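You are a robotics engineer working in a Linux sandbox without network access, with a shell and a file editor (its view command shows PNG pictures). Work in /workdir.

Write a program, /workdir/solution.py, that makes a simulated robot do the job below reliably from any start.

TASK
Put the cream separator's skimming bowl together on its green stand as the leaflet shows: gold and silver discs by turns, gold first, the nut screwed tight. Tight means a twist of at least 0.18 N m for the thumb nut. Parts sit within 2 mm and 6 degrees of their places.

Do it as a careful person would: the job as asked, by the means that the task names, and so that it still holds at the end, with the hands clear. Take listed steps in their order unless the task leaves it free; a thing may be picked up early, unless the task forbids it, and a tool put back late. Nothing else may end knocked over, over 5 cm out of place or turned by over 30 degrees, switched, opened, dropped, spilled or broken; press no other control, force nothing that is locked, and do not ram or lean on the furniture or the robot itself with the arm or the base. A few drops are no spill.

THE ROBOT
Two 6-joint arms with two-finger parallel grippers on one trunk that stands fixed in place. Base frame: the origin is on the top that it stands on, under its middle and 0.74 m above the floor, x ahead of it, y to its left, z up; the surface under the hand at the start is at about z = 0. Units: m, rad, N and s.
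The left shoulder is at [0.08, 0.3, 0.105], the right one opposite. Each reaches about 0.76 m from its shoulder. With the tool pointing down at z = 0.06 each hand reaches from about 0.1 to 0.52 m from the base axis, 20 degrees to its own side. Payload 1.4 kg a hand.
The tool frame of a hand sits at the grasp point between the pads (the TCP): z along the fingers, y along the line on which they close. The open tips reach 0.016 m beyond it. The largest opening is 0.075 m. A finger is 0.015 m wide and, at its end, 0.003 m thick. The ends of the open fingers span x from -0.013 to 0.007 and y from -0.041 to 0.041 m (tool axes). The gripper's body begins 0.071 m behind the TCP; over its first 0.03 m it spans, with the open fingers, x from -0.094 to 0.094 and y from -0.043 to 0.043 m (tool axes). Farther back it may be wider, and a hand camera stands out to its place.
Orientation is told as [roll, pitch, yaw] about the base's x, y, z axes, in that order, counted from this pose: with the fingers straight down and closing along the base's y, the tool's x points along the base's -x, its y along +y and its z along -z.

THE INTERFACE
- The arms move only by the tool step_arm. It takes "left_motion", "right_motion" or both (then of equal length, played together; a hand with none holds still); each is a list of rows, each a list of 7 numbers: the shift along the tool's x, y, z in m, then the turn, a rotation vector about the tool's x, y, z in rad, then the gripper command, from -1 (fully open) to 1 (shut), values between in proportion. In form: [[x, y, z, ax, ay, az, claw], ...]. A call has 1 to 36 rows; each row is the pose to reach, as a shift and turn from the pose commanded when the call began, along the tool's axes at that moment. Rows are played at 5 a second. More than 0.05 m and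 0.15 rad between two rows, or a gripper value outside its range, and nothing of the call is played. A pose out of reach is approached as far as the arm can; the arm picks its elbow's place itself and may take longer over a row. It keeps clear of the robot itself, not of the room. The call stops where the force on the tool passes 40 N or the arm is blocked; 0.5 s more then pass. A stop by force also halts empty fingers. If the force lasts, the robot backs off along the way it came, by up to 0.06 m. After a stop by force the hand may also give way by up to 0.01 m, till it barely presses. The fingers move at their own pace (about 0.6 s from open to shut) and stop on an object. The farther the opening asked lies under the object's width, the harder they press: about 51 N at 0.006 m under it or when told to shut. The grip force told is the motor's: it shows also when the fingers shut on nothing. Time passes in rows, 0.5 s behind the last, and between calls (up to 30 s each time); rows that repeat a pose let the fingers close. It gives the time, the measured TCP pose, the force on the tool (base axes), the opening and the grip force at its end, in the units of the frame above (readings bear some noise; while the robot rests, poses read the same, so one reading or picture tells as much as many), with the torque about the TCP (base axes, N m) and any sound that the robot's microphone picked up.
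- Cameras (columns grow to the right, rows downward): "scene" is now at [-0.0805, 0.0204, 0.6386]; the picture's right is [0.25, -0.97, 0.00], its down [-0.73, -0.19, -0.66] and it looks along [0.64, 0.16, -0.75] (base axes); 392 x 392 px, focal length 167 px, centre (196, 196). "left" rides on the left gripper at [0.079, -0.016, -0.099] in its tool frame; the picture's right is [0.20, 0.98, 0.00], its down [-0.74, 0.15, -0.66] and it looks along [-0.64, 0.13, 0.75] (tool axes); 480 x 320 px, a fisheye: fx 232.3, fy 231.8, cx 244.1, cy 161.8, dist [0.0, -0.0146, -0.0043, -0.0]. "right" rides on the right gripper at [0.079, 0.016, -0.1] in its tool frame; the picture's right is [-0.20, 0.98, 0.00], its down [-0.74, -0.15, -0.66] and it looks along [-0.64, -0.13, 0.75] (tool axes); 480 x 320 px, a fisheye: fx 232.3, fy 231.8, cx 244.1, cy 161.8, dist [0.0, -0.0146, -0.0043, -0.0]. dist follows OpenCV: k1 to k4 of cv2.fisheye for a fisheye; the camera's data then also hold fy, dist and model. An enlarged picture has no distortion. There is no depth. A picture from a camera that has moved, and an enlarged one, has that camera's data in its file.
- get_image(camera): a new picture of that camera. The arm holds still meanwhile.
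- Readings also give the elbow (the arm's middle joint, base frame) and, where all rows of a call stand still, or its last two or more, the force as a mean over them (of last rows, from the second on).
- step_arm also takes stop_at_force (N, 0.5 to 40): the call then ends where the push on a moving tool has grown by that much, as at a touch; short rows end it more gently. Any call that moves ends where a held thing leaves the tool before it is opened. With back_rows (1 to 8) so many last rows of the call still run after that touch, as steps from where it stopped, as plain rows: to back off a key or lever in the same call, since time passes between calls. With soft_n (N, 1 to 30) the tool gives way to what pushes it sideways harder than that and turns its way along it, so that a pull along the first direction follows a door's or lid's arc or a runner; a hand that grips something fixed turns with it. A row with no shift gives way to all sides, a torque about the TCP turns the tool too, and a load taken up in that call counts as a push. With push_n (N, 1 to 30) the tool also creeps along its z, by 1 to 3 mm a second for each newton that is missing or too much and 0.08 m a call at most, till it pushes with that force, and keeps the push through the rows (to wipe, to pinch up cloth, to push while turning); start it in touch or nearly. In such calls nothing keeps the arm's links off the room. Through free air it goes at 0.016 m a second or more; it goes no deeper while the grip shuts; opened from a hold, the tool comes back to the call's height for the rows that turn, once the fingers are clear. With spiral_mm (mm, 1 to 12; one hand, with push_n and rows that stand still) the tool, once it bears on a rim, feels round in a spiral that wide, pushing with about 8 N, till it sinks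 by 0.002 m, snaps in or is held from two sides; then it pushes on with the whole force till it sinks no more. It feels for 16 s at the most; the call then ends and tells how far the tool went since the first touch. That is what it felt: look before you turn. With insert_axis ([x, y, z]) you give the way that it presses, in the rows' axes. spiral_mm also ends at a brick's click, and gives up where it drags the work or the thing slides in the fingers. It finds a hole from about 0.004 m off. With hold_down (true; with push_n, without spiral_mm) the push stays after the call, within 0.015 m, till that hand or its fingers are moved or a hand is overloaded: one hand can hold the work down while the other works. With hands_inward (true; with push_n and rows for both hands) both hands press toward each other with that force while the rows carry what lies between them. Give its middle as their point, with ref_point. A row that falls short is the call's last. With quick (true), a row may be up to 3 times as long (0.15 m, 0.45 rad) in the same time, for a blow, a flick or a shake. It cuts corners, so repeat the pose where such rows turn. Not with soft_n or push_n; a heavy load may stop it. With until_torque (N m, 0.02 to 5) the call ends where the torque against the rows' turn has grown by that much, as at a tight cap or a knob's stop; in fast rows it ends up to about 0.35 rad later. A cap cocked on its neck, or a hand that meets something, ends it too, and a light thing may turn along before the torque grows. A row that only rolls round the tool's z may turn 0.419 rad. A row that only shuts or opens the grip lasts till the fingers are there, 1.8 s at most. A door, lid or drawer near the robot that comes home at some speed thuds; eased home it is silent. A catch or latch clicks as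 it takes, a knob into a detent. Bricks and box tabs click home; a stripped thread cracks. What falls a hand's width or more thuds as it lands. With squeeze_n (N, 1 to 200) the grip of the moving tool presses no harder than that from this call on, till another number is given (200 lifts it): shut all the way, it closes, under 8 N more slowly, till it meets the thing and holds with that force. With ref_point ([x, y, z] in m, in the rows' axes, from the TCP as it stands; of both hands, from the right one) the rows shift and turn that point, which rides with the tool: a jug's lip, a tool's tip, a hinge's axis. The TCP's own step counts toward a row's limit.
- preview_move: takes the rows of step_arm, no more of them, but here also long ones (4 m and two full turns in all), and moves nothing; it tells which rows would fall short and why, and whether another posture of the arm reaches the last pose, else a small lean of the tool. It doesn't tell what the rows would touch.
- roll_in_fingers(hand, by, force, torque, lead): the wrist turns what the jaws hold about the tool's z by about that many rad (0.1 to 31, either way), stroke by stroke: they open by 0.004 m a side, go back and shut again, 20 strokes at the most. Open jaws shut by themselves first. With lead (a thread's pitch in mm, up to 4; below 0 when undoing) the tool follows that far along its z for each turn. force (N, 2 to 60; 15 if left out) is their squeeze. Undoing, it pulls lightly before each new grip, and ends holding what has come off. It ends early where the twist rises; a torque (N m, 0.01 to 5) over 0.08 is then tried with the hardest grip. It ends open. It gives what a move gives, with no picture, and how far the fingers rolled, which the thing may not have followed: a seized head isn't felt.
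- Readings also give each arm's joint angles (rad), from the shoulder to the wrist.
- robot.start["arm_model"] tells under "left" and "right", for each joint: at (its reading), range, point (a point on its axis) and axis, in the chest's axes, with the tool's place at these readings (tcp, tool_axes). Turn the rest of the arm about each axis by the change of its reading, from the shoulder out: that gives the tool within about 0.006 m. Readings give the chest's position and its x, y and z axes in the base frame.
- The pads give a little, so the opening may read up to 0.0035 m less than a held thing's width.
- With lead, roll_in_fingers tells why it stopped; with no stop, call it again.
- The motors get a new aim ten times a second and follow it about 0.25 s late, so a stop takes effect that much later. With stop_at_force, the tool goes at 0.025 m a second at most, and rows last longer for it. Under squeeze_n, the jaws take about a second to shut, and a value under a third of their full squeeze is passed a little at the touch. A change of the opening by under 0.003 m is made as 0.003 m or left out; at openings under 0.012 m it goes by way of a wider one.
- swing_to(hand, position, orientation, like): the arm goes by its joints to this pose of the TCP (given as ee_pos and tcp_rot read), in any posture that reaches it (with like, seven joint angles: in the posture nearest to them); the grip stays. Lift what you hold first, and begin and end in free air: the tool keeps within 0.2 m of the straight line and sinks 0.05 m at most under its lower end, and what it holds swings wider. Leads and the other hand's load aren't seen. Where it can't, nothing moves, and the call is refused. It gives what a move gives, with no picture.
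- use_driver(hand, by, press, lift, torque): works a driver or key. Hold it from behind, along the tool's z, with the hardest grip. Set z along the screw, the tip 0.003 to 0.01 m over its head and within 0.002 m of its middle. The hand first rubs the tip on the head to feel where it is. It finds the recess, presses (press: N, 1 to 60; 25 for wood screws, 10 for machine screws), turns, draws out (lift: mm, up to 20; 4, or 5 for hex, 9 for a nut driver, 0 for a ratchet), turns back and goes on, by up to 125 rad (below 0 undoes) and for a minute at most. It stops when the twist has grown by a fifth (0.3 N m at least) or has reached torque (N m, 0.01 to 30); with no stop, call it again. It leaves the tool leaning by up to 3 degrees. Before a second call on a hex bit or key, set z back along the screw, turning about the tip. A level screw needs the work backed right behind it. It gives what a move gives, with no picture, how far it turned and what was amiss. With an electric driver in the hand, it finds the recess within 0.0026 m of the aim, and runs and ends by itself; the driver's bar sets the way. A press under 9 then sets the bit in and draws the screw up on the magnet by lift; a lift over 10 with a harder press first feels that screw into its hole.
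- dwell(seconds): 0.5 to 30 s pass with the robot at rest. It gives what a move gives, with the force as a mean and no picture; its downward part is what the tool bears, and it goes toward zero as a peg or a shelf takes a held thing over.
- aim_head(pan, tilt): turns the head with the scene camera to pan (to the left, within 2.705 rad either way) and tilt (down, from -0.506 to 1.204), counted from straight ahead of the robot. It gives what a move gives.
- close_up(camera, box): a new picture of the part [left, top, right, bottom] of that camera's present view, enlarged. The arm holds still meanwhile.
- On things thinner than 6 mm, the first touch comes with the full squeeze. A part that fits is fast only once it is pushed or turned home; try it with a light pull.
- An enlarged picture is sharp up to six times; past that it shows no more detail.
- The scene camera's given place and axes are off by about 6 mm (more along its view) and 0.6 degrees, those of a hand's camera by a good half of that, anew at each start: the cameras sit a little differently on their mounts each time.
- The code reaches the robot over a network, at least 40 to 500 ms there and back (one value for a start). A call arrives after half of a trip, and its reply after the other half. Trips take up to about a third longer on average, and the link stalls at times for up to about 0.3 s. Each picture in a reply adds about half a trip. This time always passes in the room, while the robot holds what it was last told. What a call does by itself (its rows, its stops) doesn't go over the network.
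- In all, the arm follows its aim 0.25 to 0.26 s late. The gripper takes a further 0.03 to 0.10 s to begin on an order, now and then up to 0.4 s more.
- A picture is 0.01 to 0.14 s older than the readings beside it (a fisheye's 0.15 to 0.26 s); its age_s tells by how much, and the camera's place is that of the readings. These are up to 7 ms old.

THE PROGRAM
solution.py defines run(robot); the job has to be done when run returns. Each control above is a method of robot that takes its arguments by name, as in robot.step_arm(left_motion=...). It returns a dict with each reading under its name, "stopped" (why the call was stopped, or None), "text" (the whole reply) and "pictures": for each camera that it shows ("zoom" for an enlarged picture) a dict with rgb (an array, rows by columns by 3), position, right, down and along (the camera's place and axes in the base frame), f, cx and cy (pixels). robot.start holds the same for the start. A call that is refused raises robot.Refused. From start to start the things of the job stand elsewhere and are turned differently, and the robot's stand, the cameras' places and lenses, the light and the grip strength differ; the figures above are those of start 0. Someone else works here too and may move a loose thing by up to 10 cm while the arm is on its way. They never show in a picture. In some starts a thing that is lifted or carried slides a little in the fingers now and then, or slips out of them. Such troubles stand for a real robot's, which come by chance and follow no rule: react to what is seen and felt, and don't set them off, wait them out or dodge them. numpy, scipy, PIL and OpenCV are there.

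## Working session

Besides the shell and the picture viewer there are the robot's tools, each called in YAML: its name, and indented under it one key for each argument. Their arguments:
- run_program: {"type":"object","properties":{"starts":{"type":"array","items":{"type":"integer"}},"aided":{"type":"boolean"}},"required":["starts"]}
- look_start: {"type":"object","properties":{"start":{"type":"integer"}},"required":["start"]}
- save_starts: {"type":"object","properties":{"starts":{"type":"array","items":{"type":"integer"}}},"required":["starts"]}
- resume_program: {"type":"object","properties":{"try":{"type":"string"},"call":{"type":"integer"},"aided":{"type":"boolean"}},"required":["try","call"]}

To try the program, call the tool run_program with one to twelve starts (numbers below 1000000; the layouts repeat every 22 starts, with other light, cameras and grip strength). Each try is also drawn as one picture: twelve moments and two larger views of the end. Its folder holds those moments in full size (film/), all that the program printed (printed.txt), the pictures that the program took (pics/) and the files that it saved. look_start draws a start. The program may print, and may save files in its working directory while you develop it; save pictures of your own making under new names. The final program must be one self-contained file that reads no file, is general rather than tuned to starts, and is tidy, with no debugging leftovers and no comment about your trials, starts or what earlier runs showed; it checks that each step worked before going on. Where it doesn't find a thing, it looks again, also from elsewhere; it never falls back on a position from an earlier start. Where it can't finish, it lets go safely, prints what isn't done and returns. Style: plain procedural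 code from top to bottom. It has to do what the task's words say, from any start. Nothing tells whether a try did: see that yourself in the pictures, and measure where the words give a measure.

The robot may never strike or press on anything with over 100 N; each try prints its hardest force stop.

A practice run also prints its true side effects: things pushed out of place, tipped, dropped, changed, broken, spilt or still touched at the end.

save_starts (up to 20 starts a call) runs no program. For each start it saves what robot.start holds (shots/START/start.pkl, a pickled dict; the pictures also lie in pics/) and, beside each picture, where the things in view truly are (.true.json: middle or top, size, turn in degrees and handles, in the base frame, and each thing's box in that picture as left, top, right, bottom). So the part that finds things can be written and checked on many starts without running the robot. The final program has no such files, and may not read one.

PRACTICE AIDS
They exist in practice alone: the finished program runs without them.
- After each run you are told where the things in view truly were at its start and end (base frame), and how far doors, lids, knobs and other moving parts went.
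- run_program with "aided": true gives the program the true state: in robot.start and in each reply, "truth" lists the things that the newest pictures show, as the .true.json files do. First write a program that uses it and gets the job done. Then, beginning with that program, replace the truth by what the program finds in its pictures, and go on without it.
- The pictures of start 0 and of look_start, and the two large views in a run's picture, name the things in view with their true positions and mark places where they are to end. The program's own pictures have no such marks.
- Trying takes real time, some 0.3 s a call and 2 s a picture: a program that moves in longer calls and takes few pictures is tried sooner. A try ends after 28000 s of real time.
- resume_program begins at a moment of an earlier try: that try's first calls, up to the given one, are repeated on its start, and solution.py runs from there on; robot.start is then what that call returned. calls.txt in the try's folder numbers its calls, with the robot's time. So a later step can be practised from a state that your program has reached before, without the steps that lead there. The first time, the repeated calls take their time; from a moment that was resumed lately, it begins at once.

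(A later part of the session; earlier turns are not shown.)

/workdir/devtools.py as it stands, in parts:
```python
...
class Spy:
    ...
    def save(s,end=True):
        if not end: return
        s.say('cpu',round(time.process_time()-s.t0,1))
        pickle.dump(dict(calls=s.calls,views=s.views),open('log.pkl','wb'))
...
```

```bash
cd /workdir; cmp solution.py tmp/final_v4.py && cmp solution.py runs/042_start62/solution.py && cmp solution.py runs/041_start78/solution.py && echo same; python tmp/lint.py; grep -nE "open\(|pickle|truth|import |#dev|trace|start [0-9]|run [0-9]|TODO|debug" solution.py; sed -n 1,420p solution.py
```

```text
same
unused {'run'}
lines 1561 longest 141 []
6:import itertools
7:from contextlib import suppress
9:import cv2
10:import numpy as np
11:from scipy.ndimage import maximum_filter
12:from scipy.optimize import least_squares
13:from scipy.spatial import ConvexHull
14:from scipy.spatial.transform import Rotation
"""Puts the cream separator's skimming bowl together on its stand.

Every part is a body of revolution. Its profile is laid on the edges in the pictures: in the head's to learn what
lies where, in a hand's to bring the fingers to a part and the part onto the spindle.
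"""
import itertools
from contextlib import suppress

import cv2
import numpy as np
from scipy.ndimage import maximum_filter
from scipy.optimize import least_squares
from scipy.spatial import ConvexHull
from scipy.spatial.transform import Rotation

UP = np.array([0.0, 0.0, 1.0])

# The leaflet's steps: the kind of part, a disc's metal, and the height of the part's seat over the table.
DISC_SEATS = 0.044 + 0.00345 * np.arange(9)
STEPS = [("ring", None, 0.036), ("distributor", None, 0.041),
         *[("disc", metal, seat) for metal, seat in zip(("gold", "silver") * 4, DISC_SEATS)],
         ("divider", None, DISC_SEATS[8]), ("hood", None, 0.041), ("nut", None, 0.108)]

# Profiles from the foot upward: radius and height in mm, and how clearly that circle shows as an edge.
PROFILES = {
    "disc": [(27, 0, 1), (27, 2, 1), (15, 14, .5), (13.5, 14, .5), (13.5, 15.6, .7), (11, 15.6, 1), (11, 12, .4),
             (15, 12, .5), (27, 0, 0)],
    "divider": [(27, 0, 1), (27, 2, 1), (15, 14, .5), (13.5, 14, .5), (13.5, 30, 1), (11, 30, 1), (11, 12, .4),
                (15, 12, .5), (27, 0, 0)],
    "distributor": [(0, 0, 0), (24.5, 0, .5), (24.5, 1.5, 1), (13.2, 13.2, .7), (13.2, 14.8, .7), (10.5, 14.8, .7),
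                    (10.5, 53.9, 1), (8.4, 57.9, 1), (6.4, 57.9, 1), (6.4, 5, 0), (0, 5, 0)],
    "hood": [(0, 0, 0), (31.5, 0, 1), (31.5, 38, 1), (17.5, 52, 1), (17.5, 66, 1), (16.5, 67, 1), (6.5, 67, 1),
             (6.5, 40, 0), (0, 40, 0)],
    "nut": [(0, 0, 0), (13.4, 0, .3), (14.9, 1.5, .5), (14.9, 12.6, .5), (13.4, 14.1, 1), (6.2, 14.1, 1), (6.2, 1, 0),
            (0, 1, 0)],
    "ring": [(28.1, 0, 1), (31.2, 0, 1), (32, .8, 1), (32, 4.2, 1), (31.2, 5, .5), (28.1, 5, .5), (27.3, 4.2, 1),
             (27.3, .8, 1), (28.1, 0, 0)],
    "peg": [(0, 0, 0), (13, 0, 1), (13, 22, 1), (9.8, 22, .5), (9.8, 26, .3), (6.5, 30, 1), (0, 30, 0)],
    "stand": [(0, 31, 0), (36, 31, 1), (36, 44, 1), (33.2, 44, 1), (32.4, 36, .5), (26.4, 36, .5), (24.5, 41, 1),
              (5.95, 41, 1), (5.95, 107, .3), (5.95, 118.2, 0), (4.9, 121, 1), (0, 121, 0)],
}
SPINDLE_TOP = 0.121
THREAD_TOP = 0.118
THREAD_PITCH = 0.00175
BOARD_TOP = 0.008

# The arms: which side each stands on, the wrist in the tool's frame, and the joints' ranges.
SIDE = {"left": 1, "right": -1}
WRIST = np.array([-0.044, 0, -0.1663])
LOWEST = np.array([-2.5, -1.536, 0.4, -1.536, -1.536, -2.059])
HIGHEST = np.array([2.5, 2.059, 3.054, 1.536, 1.536, 2.059])
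FINGERS_DOWN = np.diag([-1.0, 1.0, -1.0])
WIDEST = 0.075
TRAVEL_HEIGHT = 0.16

# The flanks and the back of the gripper in the tool's frame, and how far they and the camera keep from an arm's base;
# that gap grows each time the robot finds itself in its own way.
FLANKS = np.array([(0, -0.055, -0.05), (0, 0.055, -0.05), (-0.094, 0, -0.085)])
BASE_GAP = 0.09

# The wrist's joints follow later than the others and are led by this part of a row. A fine move ends by turning the
# joints through their play, always the same way: by a short drop, and by these angles, which leave the tips in place.
WRIST_LEAD = np.array([0, 0, 0, 0.45, 0.45, 0.45])
PLAY = np.array([0.012, 0, 0, 0, 0.035, 0.035])

# How far the joints come to rest short of their aim: as a rule, and at the most under a load.
USUAL_LAG = np.array([0.001, 0, 0, -0.009, 0.007, 0.007])
MOST_LAG = np.array([0.025, 0.025, 0.03, 0.07, 0.03, 0.025])

# A finger in the tool's frame (mm): the outline of its tip as x, thickness, z, and its sections as z, x from, x to,
# thickness. The corner is the point of the tip that is lowest when the tool leans outward.
FINGERTIP = np.array([(-19.46, 0, 0), (-5.95, 0, 15.28), (-4.79, 0, 16), (5, 0, 16), (6.07, 1.87, 15.67),
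                      (5.9, 2.82, 14.99), (5.7, 7.37, -10)])
FINGER = np.array([(16, -5, 6, 2.8), (8, -13, 6, 4.2), (0, -19.5, 6, 5.6), (-10, -28, 6, 8), (-20, -37, 6, 12),
                   (-30, -46, 6, 16), (-44, -58, 6, 22), (-58, -70, 6, 27)])
CORNER = np.array([0.0055, 0.0, 0.016])


class Trouble(Exception):
    """A step has not gone as it should; the text tells how."""


def require(condition, otherwise):
    if not condition:
        raise Trouble(otherwise)


# ---------------------------------------------------------------- geometry

def unit(v):
    return v / np.linalg.norm(v, axis=-1, keepdims=True)


def turn(rotvec):
    return Rotation.from_rotvec(rotvec).as_matrix()


def turn_about(index, angle):
    """A turn about the x, y or z axis."""
    axes = np.eye(3)
    i, j = (index + 1) % 3, (index + 2) % 3
    axes[i, i] = axes[j, j] = np.cos(angle)
    axes[j, i], axes[i, j] = np.sin(angle), -np.sin(angle)
    return axes


def frame_about(axis, toward):
    """Axes whose z is axis and whose x points as nearly as possible along toward."""
    y = unit(np.cross(axis, toward))
    return np.column_stack([np.cross(y, axis), y, axis])


def make_pose(place, axes):
    pose = np.eye(4)
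    pose[:3, :3], pose[:3, 3] = axes, place
    return pose


def shifted(pose, shift):
    return make_pose(pose[:3, 3] + shift, pose[:3, :3])


def step_between(start, end):
    """The shift and the turn from one pose to another, along the first one's axes."""
    step = np.linalg.inv(start) @ end
    return np.r_[step[:3, 3], Rotation.from_matrix(step[:3, :3]).as_rotvec()]


def carried(pose, points):
    return points @ pose[:3, :3].T + pose[:3, 3]


def make_body(kind, foot, axis=UP):
    return {"kind": kind, "shape": PROFILES[kind], "foot": np.array(foot, float), "axis": axis}


def moved(pose, body):
    return dict(body, foot=carried(pose, body["foot"]), axis=pose[:3, :3] @ body["axis"])


def tilt_of(body):
    return np.arccos(np.clip(body["axis"][2], -1, 1))


def is_fallen(body):
    return tilt_of(body) > 0.4


def leaning(axis, tilt, count):
    """So many directions all round that lean from this axis by the tilt; only one where they all are the same."""
    angles = np.arange(count if np.sin(tilt) > 0.01 else 1) * 2 * np.pi / count
    return [frame_about(axis, [1, 0.01, 0]) @ turn_about(2, angle) @ turn_about(1, tilt) @ UP for angle in angles]


def surface_points(body, count=12):
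    """Points on the circles of the body's profile."""
    angles = np.arange(count) * 2 * np.pi / count
    points = [(r * np.cos(a), r * np.sin(a), z) for r, z, weight in body["shape"] if weight > 0 for a in angles]
    return np.array(points) * 1e-3 @ frame_about(body["axis"], [1, 0.01, 0]).T + body["foot"]


# ---------------------------------------------------------------- the arms

def joints_for(hand, pose):
    """The six joint angles that put the tool at this pose; not numbers where it is too far away."""
    wrist = carried(pose, WRIST) - [0.06, 0.3 * SIDE[hand], 0.105]
    base = np.arctan2(wrist[1], wrist[0])
    axes = turn_about(2, -base) @ pose[:3, :3]
    pitch = np.arctan2(axes[0, 2], axes[2, 2]) % (2 * np.pi)
    far, high = np.hypot(wrist[0], wrist[1]) - 0.074 * np.sin(pitch) - 0.02, wrist[2] - 0.074 * np.cos(pitch)
    cos = (far ** 2 + high ** 2 - 0.264 ** 2 - 0.2522 ** 2) / (2 * 0.264 * 0.2522)
    bend = np.arccos(cos) if abs(cos) <= 1 else np.nan
    shoulder = np.arctan2(far, high) - np.arctan2(0.2522 * np.sin(bend), 0.264 + 0.2522 * cos)
    return np.array([base, shoulder, bend + 0.24, pitch - shoulder - bend - 0.24, -np.arcsin(axes[1, 2]),
                     np.arctan2(axes[1, 0], axes[1, 1])])


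def pose_at(hand, joints):
    base, shoulder, elbow, wrist, side, roll = joints
    angles = np.array([shoulder, shoulder + elbow - 0.24, shoulder + elbow + wrist])
    far, high = 0.02 + np.sin(angles) @ [0.264, 0.2522, 0.074], np.cos(angles) @ [0.264, 0.2522, 0.074]
    axes = turn_about(2, base) @ turn_about(1, angles[2]) @ turn_about(0, side) @ turn_about(2, roll)
    return make_pose([0.06 + far * np.cos(base), 0.3 * SIDE[hand] + far * np.sin(base), 0.105 + high] - axes @ WRIST, axes)


def tool_axes(yaw, lean):
    """The fingers leaning away from the camera's side, and closing along a level line."""
    return turn_about(2, yaw) @ turn_about(1, -lean) @ FINGERS_DOWN


def outward_yaw(arm, place):
    return np.arctan2(place[1] - 0.3 * SIDE[arm["hand"]], place[0] - 0.06)


def motor_joints(arm, pose):
    return joints_for(arm["hand"], pose) - arm["offsets"]


def tool_pose(arm):
    """Where the tool is: the motors' reading, corrected by what the hand's camera has shown of their error."""
    return pose_at(arm["hand"], arm["joints"] + arm["offsets"])


def joint_room(arm, pose):
    """How far the joints stay from their ends, and the hand from the arms' bases; below zero out of reach."""
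    joints, (x, y, z) = motor_joints(arm, pose), carried(pose, np.vstack([FLANKS, arm["mount"][:3, 3]])).T
    column = [x - 0.06, abs(y) - 0.3, np.maximum(0, z - 0.11)]
    plate = [x - 0.06, np.maximum(0, abs(abs(y) - 0.3) - 0.06), z]
    gap = np.linalg.norm([column, plate], axis=1).min()
    return min(np.nan_to_num(np.minimum(joints - LOWEST, HIGHEST - joints), nan=-1.0).min(), 5 * (gap - arm["base_gap"]))


def read_pose(reply, hand):
    return make_pose(reply[hand + "_ee_pos"], Rotation.from_euler("xyz", reply[hand + "_tcp_rot"]).as_matrix() @ FINGERS_DOWN)


def camera_pose(picture):
    return make_pose(picture["position"], np.column_stack([picture["right"], picture["down"], picture["along"]]))


def make_arm(robot, hand):
    pose, picture = read_pose(robot.start, hand), robot.start["pictures"][hand]
    mount = np.linalg.inv(pose) @ camera_pose(picture)
    return {"hand": hand, "joints": joints_for(hand, pose), "aim": pose, "offsets": np.zeros(6), "sightings": [],
            "given_mount": mount, "mount": mount, "lens": (picture["f"], np.array([picture["cx"], picture["cy"]])),
            "lag": USUAL_LAG, "settled": False, "base_gap": BASE_GAP, "stand": None, "held": None,
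            "opening": WIDEST, "width": robot.start[hand + "_gripper_width"], "force": 0.0, "torque": 0.0}


def small_steps(hand, path, stride):
    """The path through these joint angles, cut into steps that the tool can take in one row."""
    steps = [path[0]]
    for start, end in zip(path, path[1:]):
        for count in range(1, 100):
            leg = np.linspace(start, end, count + 1)
            sizes = np.array([step_between(pose_at(hand, a), pose_at(hand, b)) for a, b in zip(leg, leg[1:])])
            if np.linalg.norm(sizes[:, :3], axis=1).max() < stride and np.linalg.norm(sizes[:, 3:], axis=1).max() < 3 * stride:
                break
        steps += list(leg[1:])
    return np.array(steps)


def play_rows(robot, arm, path, **options):
    """Aims the motors at these joint angles, one after the other; tells whether a stop on torque ended that."""
    hand, arm["settled"] = arm["hand"], False
    poses = [pose_at(hand, joints) for joints in path]
    while poses:
        # A call stays under half a turn, past which a rotation vector would flip over.
        steps = itertools.takewhile(lambda step: np.linalg.norm(step[3:]) < 3, (step_between(arm["aim"], pose) for pose in poses[:36]))
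        rows = [[*step, 1 - 2 * arm["opening"] / WIDEST] for step in steps]
        try:
            reply = robot.step_arm(**{hand + "_motion": rows}, **options)
        except robot.Refused as refusal:
            raise Trouble(str(refusal)) from refusal
        arm["aim"], poses = poses[len(rows) - 1], poses[len(rows):]
        arm["joints"] = joints_for(hand, read_pose(reply, hand))
        arm["width"], arm["force"] = reply[hand + "_gripper_width"], reply[hand + "_gripper_force"]
        arm["torque"] = reply[hand + "_wrist_torque"][2]
        if reply["stopped"] or "out of reach" in reply["text"]:
            arm["aim"] = read_pose(reply, hand)
            arm["base_gap"] += 0.008 * ("would meet" in reply["text"])
            require("torque grew" in str(reply["stopped"]), reply["stopped"] or "a pose was out of reach")
            return True
    return False


def move_joints(robot, arm, goals, stride=0.04, **options):
    require(np.isfinite(goals).all(), "a pose was out of reach")
    path = small_steps(arm["hand"], [joints_for(arm["hand"], arm["aim"])] + [goal + arm["lag"] for goal in goals], stride)
    path = np.vstack([path, path[-1], path[-1]])
    path[1:-1] = np.clip(path[1:-1] + WRIST_LEAD * (path[2:] - path[:-2]) / 2, LOWEST + 0.01, HIGHEST - 0.01)
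    return play_rows(robot, arm, small_steps(arm["hand"], path[:-1], 0.147 if "quick" in options else 0.049)[1:], **options)


def move(robot, arm, poses, stride=0.04, **options):
    return move_joints(robot, arm, [motor_joints(arm, pose) for pose in poses], stride, **options)


def settle_at(robot, arm, goal, through=()):
    """Comes to rest at the goal, with every joint at the same end of its play as always."""
    above = motor_joints(arm, shifted(goal, 0.007 * UP)) - PLAY
    move_joints(robot, arm, [motor_joints(arm, pose) for pose in through] + [above, above] + [motor_joints(arm, goal)] * 2)
    arm["settled"] = True


def set_fingers(robot, arm, opening, **options):
    arm["opening"] = opening
    play_rows(robot, arm, [joints_for(arm["hand"], arm["aim"])], **options)


def upright_line(start, end, step):
    """Poses that go straight up or down to the end from the start's height."""
    count = int(abs(end[2, 3] - start[2, 3]) / step) + 1
    return [shifted(end, UP * (start[2, 3] - end[2, 3]) * (1 - (k + 1) / count)) for k in range(count)]


def raised(arm, pose, height=TRAVEL_HEIGHT):
    """The pose lifted to this height and turned as little as it takes to reach it, by choice to lean outward."""
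    across = -turn_about(2, outward_yaw(arm, pose[:3, 3]))[:, 1]
    ways = [across] + [0.5 * unit(np.array(way)) for way in itertools.product((-1, 0, 1), repeat=3) if any(way)]
    choices = []
    for angle, way in itertools.product(np.arange(0, 1.2, 0.03), ways):
        high = make_pose([*pose[:2, 3], max(height, pose[2, 3])], turn(angle * way) @ pose[:3, :3])
        choices.append((min(joint_room(arm, high), joint_room(arm, shifted(high, 0.008 * UP))), high))
        if choices[-1][0] > 0.04:
            break
    return max(choices, key=lambda choice: choice[0])[1]


def travel(robot, arm, goal, height=TRAVEL_HEIGHT):
    """Goes to the goal over the top of everything on the table."""
    here, arm["lag"] = tool_pose(arm), USUAL_LAG
    poses = [raised(arm, here, height)] if here[2, 3] < height - 0.01 else []
    poses += [raised(arm, goal, height)] if goal[2, 3] < height - 0.01 else []
    settle_at(robot, arm, goal, poses)


def rise(robot, arm, by):
    here = tool_pose(arm)
    move(robot, arm, [raised(arm, here, pose[2, 3]) for pose in upright_line(here, shifted(here, UP * by), 0.014)])


def park(robot, arm):
    """Takes the arm aside, out of the head's view and of the other arm's way."""
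    rest = make_pose([0.24, 0.5 * SIDE[arm["hand"]], 0.2], tool_axes(0.85 * SIDE[arm["hand"]], 0.2))
    if np.linalg.norm(tool_pose(arm)[:3, 3] - rest[:3, 3]) > 0.04:
        travel(robot, arm, raised(arm, rest))


# ---------------------------------------------------------------- laying a profile on a picture

BORDER = 80


def hidden_by(body, points, eye):
    """Which points the body hides from the eye."""
    axes = frame_about(body["axis"], eye - body["foot"])
    p = (points - body["foot"]) @ axes * 1e3
    d = unit((eye - points) @ axes)
    shape = np.array(body["shape"])
    (r0, z0), (r1, z1) = shape[:-1, :2].T, shape[1:, :2].T
    nr, nz = z1 - z0, r0 - r1
    k = nr * r0 + nz * z0 - nz * p[:, 2:]
    m = nz * d[:, 2:]
    a = nr ** 2 * (d[:, :1] ** 2 + d[:, 1:2] ** 2) - m * m
    b = nr ** 2 * (p[:, :1] * d[:, :1] + p[:, 1:2] * d[:, 1:2]) + k * m
    c = nr ** 2 * (p[:, :1] ** 2 + p[:, 1:2] ** 2) - k * k
    square = np.where(nr == 0, 0.0, b * b - a * c)
    hidden = np.zeros(len(points), bool)
    for sign in (-1, 1):
        t = (-b + sign * np.sqrt(np.abs(square))) / (a + 1e-12)
        r = np.hypot(p[:, :1] + t * d[:, :1], p[:, 1:2] + t * d[:, 1:2])
        along = ((r - r0) * (r1 - r0) + (p[:, 2:] + t * d[:, 2:] - z0) * nr) / (nr ** 2 + nz ** 2)
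        hidden |= ((square >= 0) & (t > 0.4) & (along >= 0) & (along <= 1) & ((k - m * t) * nr >= 0)).any(axis=1)
    return hidden


def outline(body, eye, spacing=2.0):
    """The body's visible edges: points, their directions, weights and places in the profile."""
    axes = frame_about(body["axis"], eye - body["foot"])
    far, _, high = (eye - body["foot"]) @ axes * 1e3
    shape = np.array(body["shape"], float)
    rows = []
    for i, (r, z, weight) in enumerate(shape):
        if weight > 0:
            n = max(12, int(2 * np.pi * r / spacing))
            a = (np.arange(n) + 0.5) * 2 * np.pi / n
            rows.append(np.column_stack([r * np.cos(a), r * np.sin(a), 0 * a + z, -np.sin(a), np.cos(a), 0 * a, 0 * a + weight, 0 * a + i]))
    for i, ((r0, z0, _), (r1, z1, _)) in enumerate(zip(shape, shape[1:])):
        if not z1 > z0:
            continue
        n = int(np.hypot(r1 - r0, z1 - z0) / spacing)
        cos = (r0 - (r0 - r1) * (high - z0) / (z1 - z0)) / max(far, 1e-6)
        if abs(cos) < 1 and n > 0:
            s = (np.arange(n) + 0.5) / n
            r = r0 + s * (r1 - r0) + 0.01
            for sin in (np.sqrt(1 - cos * cos), -np.sqrt(1 - cos * cos)):
                way = unit(np.array([(r1 - r0) * cos, (r1 - r0) * sin, z1 - z0]))
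                rows.append(np.column_stack([r * cos, r * sin, z0 + s * (z1 - z0), np.tile(way, (n, 1)), 0 * s + 1, i + s]))
    rows = np.vstack(rows)
    points = rows[:, :3] @ axes.T * 1e-3 + body["foot"]
    seen = ~hidden_by(body, points, eye)
    return points[seen], rows[seen, 3:6] @ axes.T, rows[seen, 6], rows[seen, 7]


def make_view(pic, camera):
    """A close-up with its camera's place, made ready for edge searches."""
    tone = np.sqrt(pic["rgb"].astype(np.float32) / 255 + 0.01)
    return {"rgb": pic["rgb"], "tone": cv2.GaussianBlur(tone, (0, 0), 0.7), "f": pic["f"],
            "centre": np.array([pic["cx"], pic["cy"]]) - 0.5, "eye": camera[:3, 3], "axes": camera[:3, :3],
            "free": np.ones(tone.shape[:2], bool), "maps": {}}


def project(view, points):
    v = (points - view["eye"]) @ view["axes"]
    return v[..., :2] / np.maximum(v[..., 2:], 1e-3) * view["f"] + view["centre"]


def edges_in_view(view, body, others=(), spacing=2.0):
    points, ways, weights, places = outline(body, view["eye"], spacing)
    pixels = project(view, points)
    keep = ((pixels > 3) & (pixels < np.array(view["free"].shape[::-1]) - 4)).all(axis=1)
    keep[keep] = view["free"][pixels[keep, 1].astype(int), pixels[keep, 0].astype(int)]
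    for other in others:
        keep &= ~hidden_by(other, points, view["eye"])
    points, pixels = points[keep], pixels[keep]
    tangents = unit(project(view, points + 1e-4 * ways[keep]) - pixels)
    return points, pixels, tangents[:, ::-1] * [1, -1], weights[keep], places[keep]


def edge_peaks(view, pixels, normals, reach):
    """Offsets and strengths of the picture's edges along each normal."""
    steps = np.arange(-reach - 2, reach + 3, dtype=np.float32)
    line = pixels[:, None] + steps[:, None] * normals[:, None]
    side = normals[:, None, ::-1] * [1, -1]
    tone = sum(cv2.remap(view["tone"], (line + s * side).astype(np.float32), None, cv2.INTER_LINEAR, borderMode=cv2.BORDER_REPLICATE)
               for s in (-2, 0, 2)) / 3
    slope = np.linalg.norm(tone[:, 2:] - tone[:, :-2], axis=2)
    before, here, after = slope[:, :-2], slope[:, 1:-1], slope[:, 2:]
    peak = (here > before) & (here >= after)
```

View /workdir/runs/042_start62/film.png

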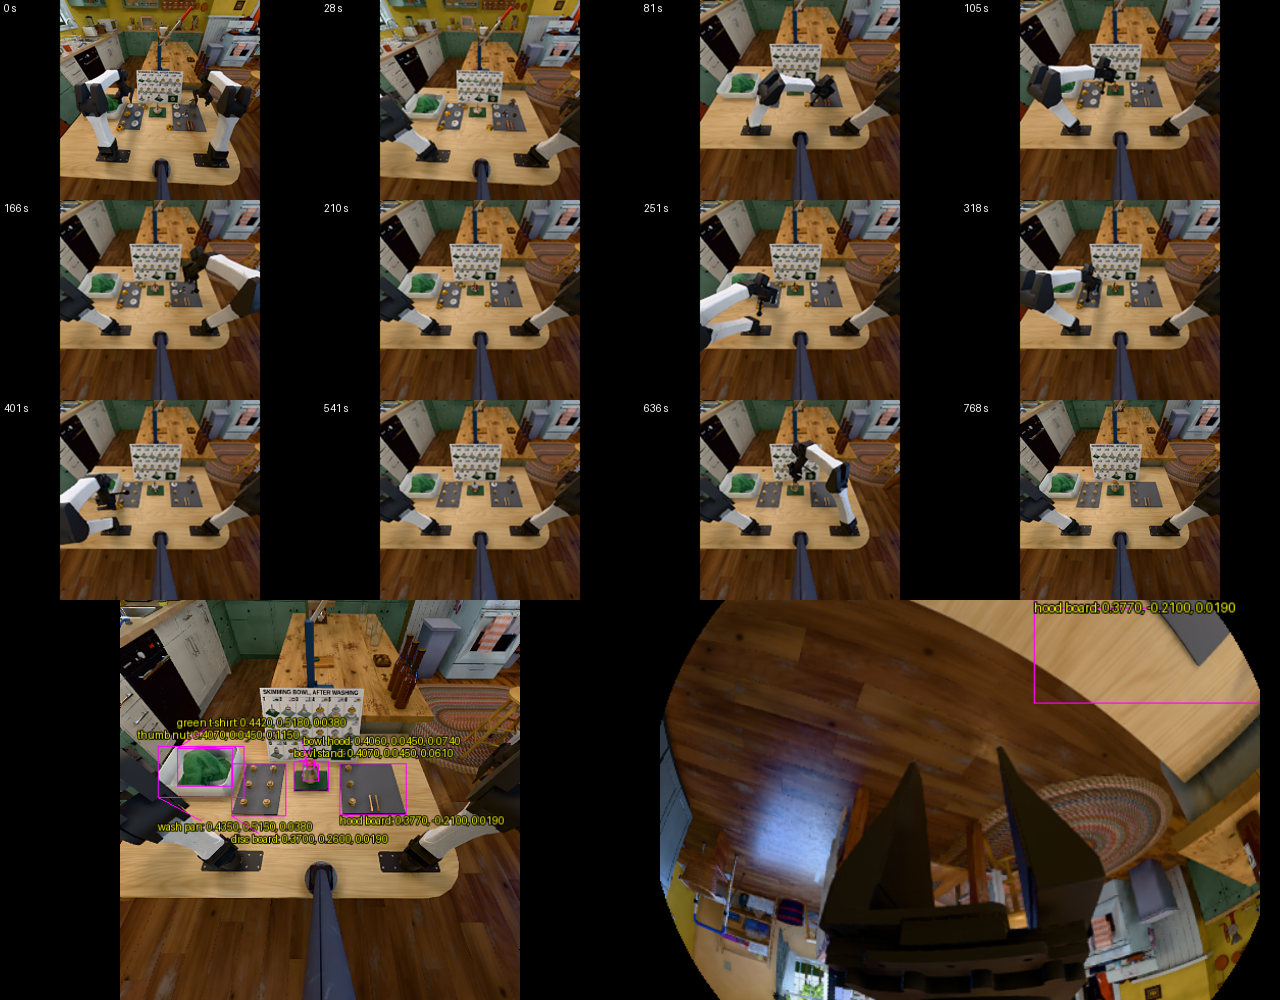

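```bash
cd /workdir && python - <<'E'
from PIL import Image, ImageDraw
import glob
runs=[f'runs/041_start{s}' for s in (78,80,86,73,45,46)]+[f'runs/042_start{s}' for s in (22,59,60,61,62,65)]
import os
print(sorted(os.listdir(runs[0]+'/film')))
W=Image.new('RGB',(4*400,3*300))
for i,r in enumerate(runs):
    fs=sorted(f for f in glob.glob(r+'/pics/*.png'))
    im=Image.open(fs[-1]).convert('RGB'); im.thumbnail((400,300))
    ImageDraw.Draw(im).text((3,3),r[5:]+' '+os.path.basename(fs[-1]),fill='yellow')
    W.paste(im,((i%4)*400,(i//4)*300))
W.save('tmp/ends_v4.png')
E
tail -22 runs/042_start62/calls.txt | cut -c1-220; sed -n '420,$p' solution.py | grep -nE '#|"""' | cut -c1-170
```

```text
['00_0s.png', '01_27s.png', '02_78s.png', '03_106s.png', '04_135s.png', '05_164s.png', '06_209s.png', '07_251s.png', '08_314s.png', '09_429s.png', '10_503s.png', '11_614s.png']
329 732.7 s step_arm
330 735.8 s step_arm
331 738.7 s step_arm
332 742.3 s step_arm
333 742.5 s close_up
334 745.1 s step_arm
335 746.8 s step_arm
336 747.9 s step_arm
337 749.0 s step_arm
338 750.1 s step_arm
339 751.2 s step_arm
340 752.3 s step_arm
341 753.4 s step_arm
342 754.6 s step_arm
343 755.7 s step_arm
344 756.8 s step_arm
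345 757.9 s step_arm
346 759.0 s step_arm
347 760.1 s step_arm
348 761.6 s step_arm
349 761.8 s close_up
350 767.9 s step_arm
7:    """How far each edge moves along its normal (pixels) for each metre that its point moves."""
14:    """The pose near the given one that lays the body's edges on the picture's, with a score from 0 to 1."""
39:    """For eight directions, how much each pixel of the shrunk picture looks like an edge across it; with a border.
41:    Where the view names an earlier one, only the edges count that this did not have."""
57:    """The best few guesses of the body's pose, shifted across the view by up to reach."""
74:# ---------------------------------------------------------------- looking with a hand's camera
80:    """For each finger and each of its sections, the section's corners in the tool's frame."""
86:    """An enlarged picture from the hand's camera that takes in these points."""
101:    """A view of these bodies, with the fingers masked out."""
115:    """How far from their given place the hand's camera sees the open fingertips; None if it does not see them."""
143:    """Corrects the camera's place on the hand, once it has seen the fingertips alike against two backgrounds."""
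162:    """Fits again from a little higher and lower, as two edges close together are easily mistaken for each other."""
168:    """The best fit of the body within reach of where it is thought to be."""
179:    """Finds a body whose pose is well known; where it does not fit there, searches farther."""
185:    """Corrects the joints' readings by a sighting of a thing that stands still, and gives the thing's new pose.
187:    known holds the thing's place as the head saw it, and its height if it stands upright on something."""
206:# ---------------------------------------------------------------- surveying the table
211:# The map of the table: its corner, the size of a cell, and the place of every cell.
215:# The boards with their pegs and with the rails that the ring lies on, and the stand's plate.
222:# The leaflet on its prop, as seen from the middle of its lower edge, and the height taken for other big things.
226:# The tilts, in degrees, of a part that stands level or with one side on a board, and of one that has fallen over.
230:# How well a profile has to fit to be taken for a part; the small and the plain ones fit other things too.
235:    """Six close-ups from the head about the target, joined into one view."""
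252:    """The image as it would look from straight above, were everything in it at this height."""
258:    """How pale each pixel is, and whether it is dark grey, green, or patterned beside the table's wood."""
272:    """The rectangle of this size whose edge best follows the mask's edge on the map."""
285:    """How far these places lie outside the block's outline; below zero inside it."""
295:    """The leaflet's corners, by the long line behind the stand where the wood ends; an empty list if there is none."""
302:    """The boards with their pegs and rails, the stand, the leaflet, and how far each cell of the map is from the
303:    big things round about; None unless the boards and the stand are seen."""
337:    """The body moved along the line of sight to this height."""
363:    """The part at the height at which it rests on a peg, on the rails, on a board, on an edge or on the table."""
378:    """The share of the body that lies within the picture."""
384:    """The places on the table that look most like a part of this kind at one of these tilts, each with its best fit."""
401:    """Whether a disc's cone, outside or inside, is gold or silver; None for the other parts."""
411:    """The hand and the yaw of each try that has failed on such a part lying there."""
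417:    """The parts of this kind that may show. A fit counts less where an earlier view had it too, and where tries have
418:    failed; it ranks lower where it has fallen over, and much lower where it would have to lean on something."""
433:    """Takes the best fits for the parts that are still missing, none in the place of another thing or behind it."""
446:    """Learns from the head's camera what lies where. The part whose turn it is may have fallen: it is also sought at
447:    every tilt, wherever the picture has changed since the first survey."""
470:    """Looks over the table with the hands' cameras until such a part is clearly seen."""
486:# ---------------------------------------------------------------- planning grips
488:# How each kind of part is gripped: its width there, the opening to come down with, the top of the gripped band, the
489:# heights that the fingertips may take (the best first), how far its middle lies aside of the fingers, the tool's leans
490:# in degrees, and the squeeze. The ring is pinched by its wall, leaning far so that the inner finger passes the spindle.
508:# A grip of less merit than this would bring the hand up against something.
511:# A fallen part is gripped across its foot, with this point of the tool, and passed to the other hand at this place.
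517:    """Points on the fingers, open and closed, on the gripper's body and on its camera, in the tool's frame."""
527:    """The planes that bound these points."""
532:    """The corners of a block that stands on the table."""
538:    """A surface that the fingertips may touch but not enter: touching it counts as being well clear."""
546:    """How far the hand stays in each pose from everything round the body, bar the part that it takes or holds."""
563:    """A grip from the part's top side. A grip holds the tool's pose in a frame on the part's axis, and where that
564:    frame's x points toward."""
572:    """A grip across the part's foot, with the tool as nearly along these axes as that allows."""
585:    """The body as a hand holds it that has this pose, with the part of the scene that it is and the grip on it."""
590:    """The tool's pose that has the held part in line with the spindle, with its foot at this height."""
597:    """The best yaw to put a held part on with, and how good it is; below zero where there is none."""
610:    """The lowest and the highest yaw that the hand can turn the held nut to."""
618:    """How well a grip from the top side serves to put the part on; below zero where it does not."""
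627:    """The grips from the part's top side, each with its yaw and its merit."""
638:    """The grips for a fallen part, each with its yaw and its merit; the best leave its top side free."""
645:    """This hand's best grip on the part, and how good it is."""
667:    """The pose in which one hand offers its fallen part, and the grip for the other, a quarter turn from the first."""
686:# ---------------------------------------------------------------- taking a part and putting it on
688:# How each kind of part goes on: the heights at which it is lined up, each with the miss allowed there, the height of
689:# its hole, the height by which that is threaded, and how far over its seat it is let go.
701:    """The stand with what shows of the parts that are on it, as one body."""
714:    """Whether the fingers are closed on something as wide as the part that they should hold."""
731:    """Shuts the fingers on the part where it was found, which centres it between them."""
738:    """Finds the part with the hand's camera, and gives its pose; the wider the search, the better it has to fit."""
750:    """Comes down on the part and grips it."""
755:    # An arm whose readings have not been corrected yet looks from higher up first.
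774:    """Opens the fingers in free air, draws them straight back and takes the arm aside."""
783:    """Holds a fallen part up with its top toward the other hand, which takes hold of it."""
802:    """Finds the held part and the stand in one picture, and gives both."""
819:    """Brings the held part in line with the spindle at this height."""
836:    """Lifts the held part, carries it to the spindle and lines it up; gives the yaw that it goes on with."""
852:    """Takes the held part straight down to this height; where it bears on an edge, feels round for the way in."""
869:    """Takes the held part down the spindle, to its seat or a little over it."""
878:    """A part that has caught on the spindle's tip, where it hides some of the stand's edges; None if there is none."""
891:    """Finds a part at about this height on the stand; gives its pose over the stand's foot, and its metal."""
907:        # The distance of so small a part is uncertain; the spindle that it is on tells it.
914:    """Whether the part was seen in its place. A disc may fit less well, as its metal tells it from the one beneath."""
919:# ---------------------------------------------------------------- screwing the nut on
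921:# A light grip, which slips before it does harm; the rise in torque that ends a stroke; the most that the wrist reads
922:# on a nut that runs freely; and the reading that the nut is tightened to: the 0.18 N m asked for, the wrist's friction
923:# and a good margin.
936:    """After waiting some rows for the fingers, swings the hand about the spindle; tells whether the torque ended that."""
942:    """Sets the held nut on the spindle's tip and gives it a first turn."""
952:    """Turns the nut down the thread stroke by stroke, looking how far it has come, and tightens it on its seat."""
972:    """Turns the nut on in small steps with the hardest grip, till it stands the full torque; False if it runs freely."""
988:# ---------------------------------------------------------------- the job
991:    """The tool's pose that stands the held part on the nearest free, level spot with room for the hand."""
1009:    """Puts the held part down; one that is held by its foot goes back to where it lay."""
1018:    """The height of the held part if it is on the spindle or over it, else None."""
1024:    """Leaves the hand empty and above the work, whatever it was doing. A nut that is on its thread stays there."""
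1040:    """Looks at the stand afresh from a little to one side, and from the other if no such part shows."""
1052:    """The parts of this sort; where none is known, looks with the head and then with the hands."""
1062:    """The part that is best to take, with the hand and the grip for it; a hand that is at work already is preferred."""
1070:    """Puts the held part on; screws the nut tight."""
1082:    """Does something that a mishap may cut short, beginning anew up to twice."""
1091:    """Gets one part onto its seat; after a mishap, looks where it has got to and tries anew."""
```

```bash
cd /workdir && sed -n '1395,1561p' solution.py
```

```text
        shut(robot, arm, 200)
        torque, firm = 0.0, 0
        while firm < 2 and yaw > middle - 0.45:
            yaw -= np.clip((TIGHT_READING - torque) / 6 + 0.01, 0.01, 0.08)
            move(robot, arm, [placing_pose(arm["held"], arm["stand"], yaw, seat)])
            torque = arm["torque"]
            firm += torque > TIGHT_READING
        if firm or torque < FREE_READING:
            return firm > 0
    raise Trouble("the nut does not come tight")


# ---------------------------------------------------------------- the job

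def free_spot(arm, scene):
    """The tool's pose that stands the held part on the nearest free, level spot with room for the hand."""
    held, choices = arm["held"], []
    tips_under = max(0.0, (held["foot"] - CORNER) @ held["axis"])
    things = [thing for thing in scene["parts"] if thing is not held["source"]] + scene["pegs"] + [scene["stand"]]
    for x, y in itertools.product(np.arange(0.2, 0.5, 0.02), np.arange(-0.34, 0.35, 0.02)):
        spot = resting(scene, make_body(held["kind"], [x, y, 0]))
        free = min([abs(beyond(block, spot["foot"][:2])) for block in scene["blocks"]] + [room_at(scene, spot["foot"]) - 0.03]
                   + [apart(thing, spot) - radius_of(thing) - 0.01 for thing in things]) - radius_of(held)
        goal = placing_pose(held, spot, outward_yaw(arm, spot["foot"]), tips_under - 0.001)
        room = min(joint_room(arm, goal), joint_room(arm, shifted(goal, UP * 0.05)))
        if free > 0 and room > 0:
            clear = clearance(scene, spot, [shifted(goal, UP * 0.005)], held["source"], held["grip"])[0]
            choices.append((min(free / 0.03, room / 0.2, clear / 0.015, 1) - np.linalg.norm((goal - tool_pose(arm))[:2, 3]), goal))
    require(choices, f"there is no room to put the {held['kind']} down")
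    return max(choices, key=lambda choice: choice[0])[1]


def set_down(robot, arm, scene):
    """Puts the held part down; one that is held by its foot goes back to where it lay."""
    held = arm["held"]
    goal = grip_pose(held["source"], held["grip"]) if held["grip"]["at_foot"] else free_spot(arm, scene)
    travel(robot, arm, shifted(goal, UP * 0.04), OVER_SPINDLE + 0.04)
    move(robot, arm, upright_line(tool_pose(arm), goal, 0.006))
    let_go(robot, arm)


def over_stand(arm):
    """The height of the held part if it is on the spindle or over it, else None."""
    part = moved(tool_pose(arm), arm["held"])
    return part["foot"][2] if apart(part, arm["stand"]) < 0.03 else None


def free_hand(robot, arms, arm, scene):
    """Leaves the hand empty and above the work, whatever it was doing. A nut that is on its thread stays there."""
    if arm["held"] is not None and holds(arm):
        height = over_stand(arm)
        if height is None or arm["held"]["kind"] != "nut" or height > THREAD_TOP - 0.001:
            rise(robot, arm, 0.02 if height is None else max(0.0, OVER_SPINDLE + 0.005 - height))
            if not arm["stand"]["sighted"]:
                survey(robot, arms, scene)
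            set_down(robot, arm, scene)
            return
    arm["held"] = None
    if tool_pose(arm)[2, 3] < TRAVEL_HEIGHT:
        set_fingers(robot, arm, min(WIDEST, max(arm["opening"], arm["width"] + 0.012)))
        rise(robot, arm, 0.04)


def inspect(robot, arm, scene, kind, seat):
    """Looks at the stand afresh from a little to one side, and from the other if no such part shows."""
    arm["opening"] = WIDEST
    for aside in (0.3, -0.3):
        yaw = outward_yaw(arm, arm["stand"]["foot"]) + aside * SIDE[arm["hand"]]
        travel(robot, arm, raised(arm, make_pose(arm["stand"]["foot"] + UP * OVER_SPINDLE, tool_axes(yaw, 0.3)), 0.0))
        found = sight_on_stand(robot, arm, scene, kind, seat)
        if found["score"] > LEAST_SCORE[kind] or is_seated(found, found["metal"], seat):
            break
    return found


def find_parts(robot, arms, scene, kind, metal):
    """The parts of this sort; where none is known, looks with the head and then with the hands."""
    if not alike(scene["parts"], kind, metal):
        survey(robot, arms, scene)
    if not alike(scene["parts"], kind, metal):
        search_from_above(robot, arms, scene, kind, metal)
    require(alike(scene["parts"], kind, metal), f"no {metal + ' ' if metal else ''}{kind} is to be found")
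    return alike(scene["parts"], kind, metal)


def choose(arms, scene, parts, seat):
    """The part that is best to take, with the hand and the grip for it; a hand that is at work already is preferred."""
    kind = parts[0]["kind"]
    plans = [(*plan_grip(arm, scene, part, seat + FITS[kind]["drop"]), arm, part) for part in parts for arm in arms]
    grip, merit, arm, part = max(plans, key=lambda plan: plan[1] + 0.2 * (tool_pose(plan[2])[0, 3] > 0.3))
    return arm, part, grip if merit > LEAST_MERIT else None


def fit_part(robot, arm, scene, part, seat):
    """Puts the held part on; screws the nut tight."""
    if part["kind"] != "nut":
        put_on(robot, arm, scene, seat)
    elif apart(part, scene["stand"]) < 0.01 and tilt_of(part) < 0.1 and part["foot"][2] < THREAD_TOP + 0.0015:
        run_down(robot, arm, scene, part["foot"][2], seat)
    else:
        start_nut(robot, arm, scene, seat)
        run_down(robot, arm, scene, THREAD_TOP, seat)
    let_go(robot, arm)


def again(action, *arguments):
    """Does something that a mishap may cut short, beginning anew up to twice."""
    for tries_left in (2, 1, 0):
        try:
            return action(*arguments)
        except Trouble as trouble:
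            require(tries_left, str(trouble))


def do_step(robot, arms, scene, kind, metal, seat):
    """Gets one part onto its seat; after a mishap, looks where it has got to and tries anew."""
    astray = []
    for arm in arms:
        arm["base_gap"] = BASE_GAP
    for _ in range(8):
        arm, part, grip = choose(arms, scene, astray or again(find_parts, robot, arms, scene, kind, metal), seat)
        other = arms[arm is arms[0]]
        again(park, robot, other)
        try:
            require(grip, f"there is no room to grip the {kind}")
            take(robot, arm, scene, part, grip)
            if grip["at_foot"]:
                hand_over(robot, arm, other, scene, seat + FITS[kind]["drop"])
                arm, other = other, arm
                again(withdraw, robot, other)
            fit_part(robot, arm, scene, part, seat)
            found, finished = sight_on_stand(robot, arm, scene, kind, seat), True
        except Trouble as trouble:
            print(f"Trying again: {trouble}")
            near_stand = apart({"foot": tool_pose(arm)[:3, 3]}, arm["stand"]) < 0.1
            again(free_hand, robot, arms, arm, scene)
            found, finished = {"score": 0.0} if near_stand or astray else None, False
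        if found and not is_seated(found, metal, seat):
            found = again(inspect, robot, arm, scene, kind, seat)
        if found and is_seated(found, metal, seat) and (finished or kind != "nut"):
            scene["parts"] = [thing for thing in scene["parts"] if thing is not part]
            return
        scene["failures"].append((part, arm["hand"], grip["yaw"] if grip else 0.0))
        on_stand = found and found["score"] > LEAST_SCORE[kind] and found["metal"] == metal and found["foot"][2] > seat - 0.002
        astray = [dict(found, foot=found["foot"] + scene["stand"]["foot"])] if on_stand else []
        scene["parts"] = [thing for thing in scene["parts"] if astray and thing is not part]
    raise Trouble(f"the {kind} does not go on")


def run(robot):
    arms, scene = [make_arm(robot, hand) for hand in SIDE], {"placed": [], "parts": [], "failures": []}
    try:
        for arm in arms:
            again(calibrate_camera, robot, arm)
            again(park, robot, arm)
        for kind, metal, seat in STEPS:
            do_step(robot, arms, scene, kind, metal, seat)
            scene["placed"].append((kind, seat))
        print("The bowl is together and its nut is tight.")
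    except (Trouble, robot.Refused) as trouble:
        print(f"Stopped: {trouble}. Not done:", ", ".join(kind for kind, _, _ in STEPS[len(scene["placed"]):]))
    for arm in arms:
        try:
            again(free_hand, robot, arms, arm, scene)
            again(park, robot, arm)
        except Trouble as trouble:
            print(f"The {arm['hand']} hand could not be taken aside: {trouble}")
```

View /workdir/tmp/ends_v4.png

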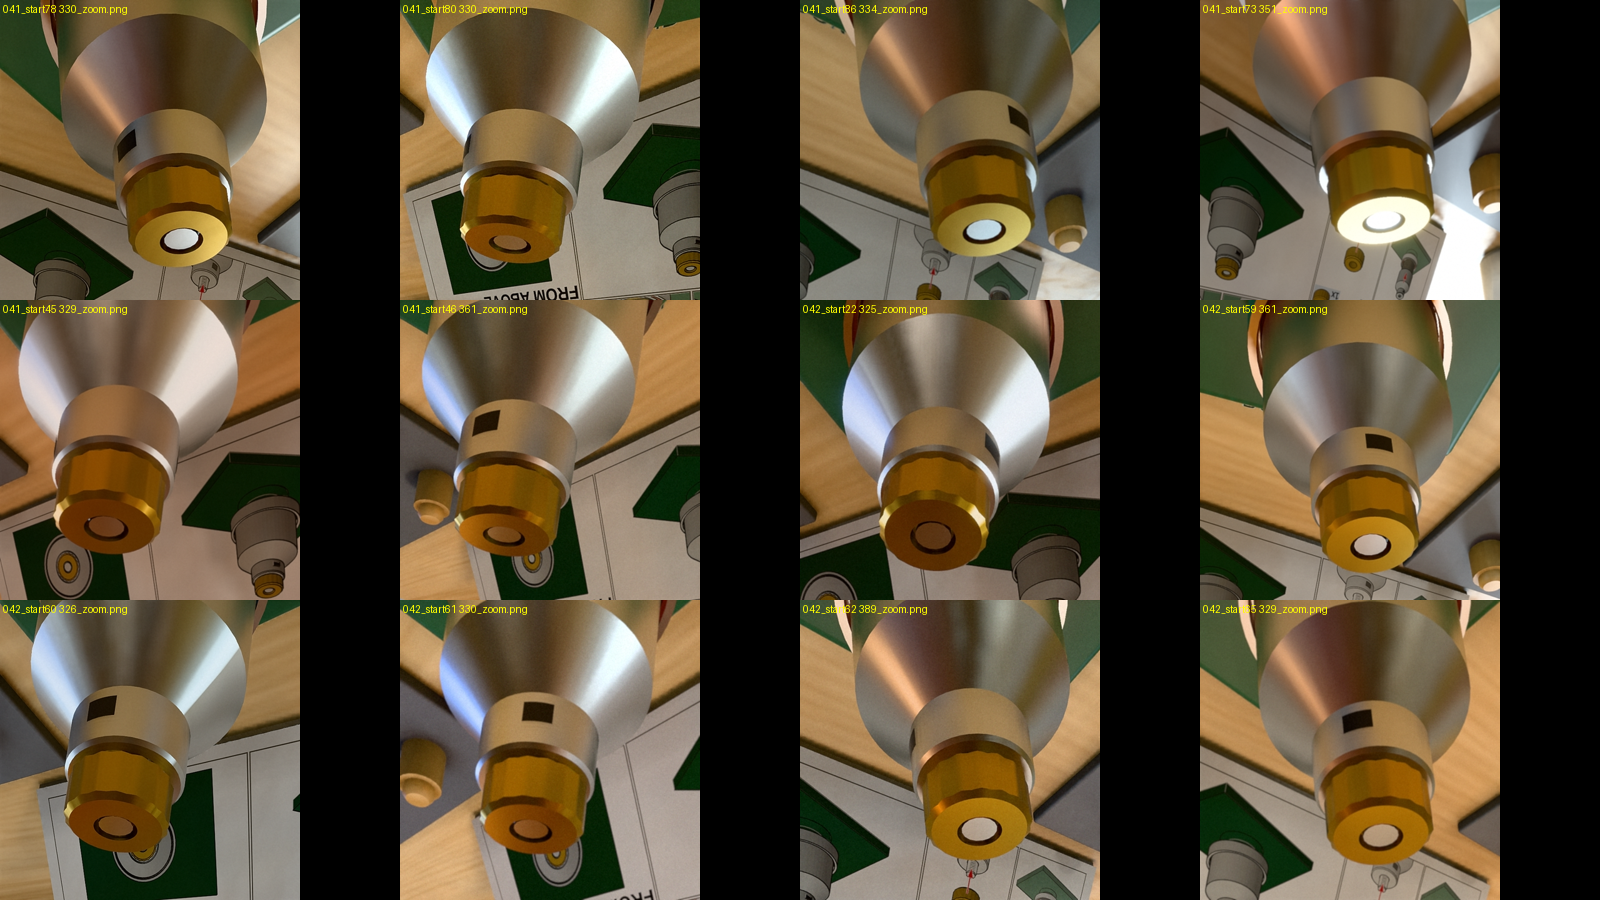

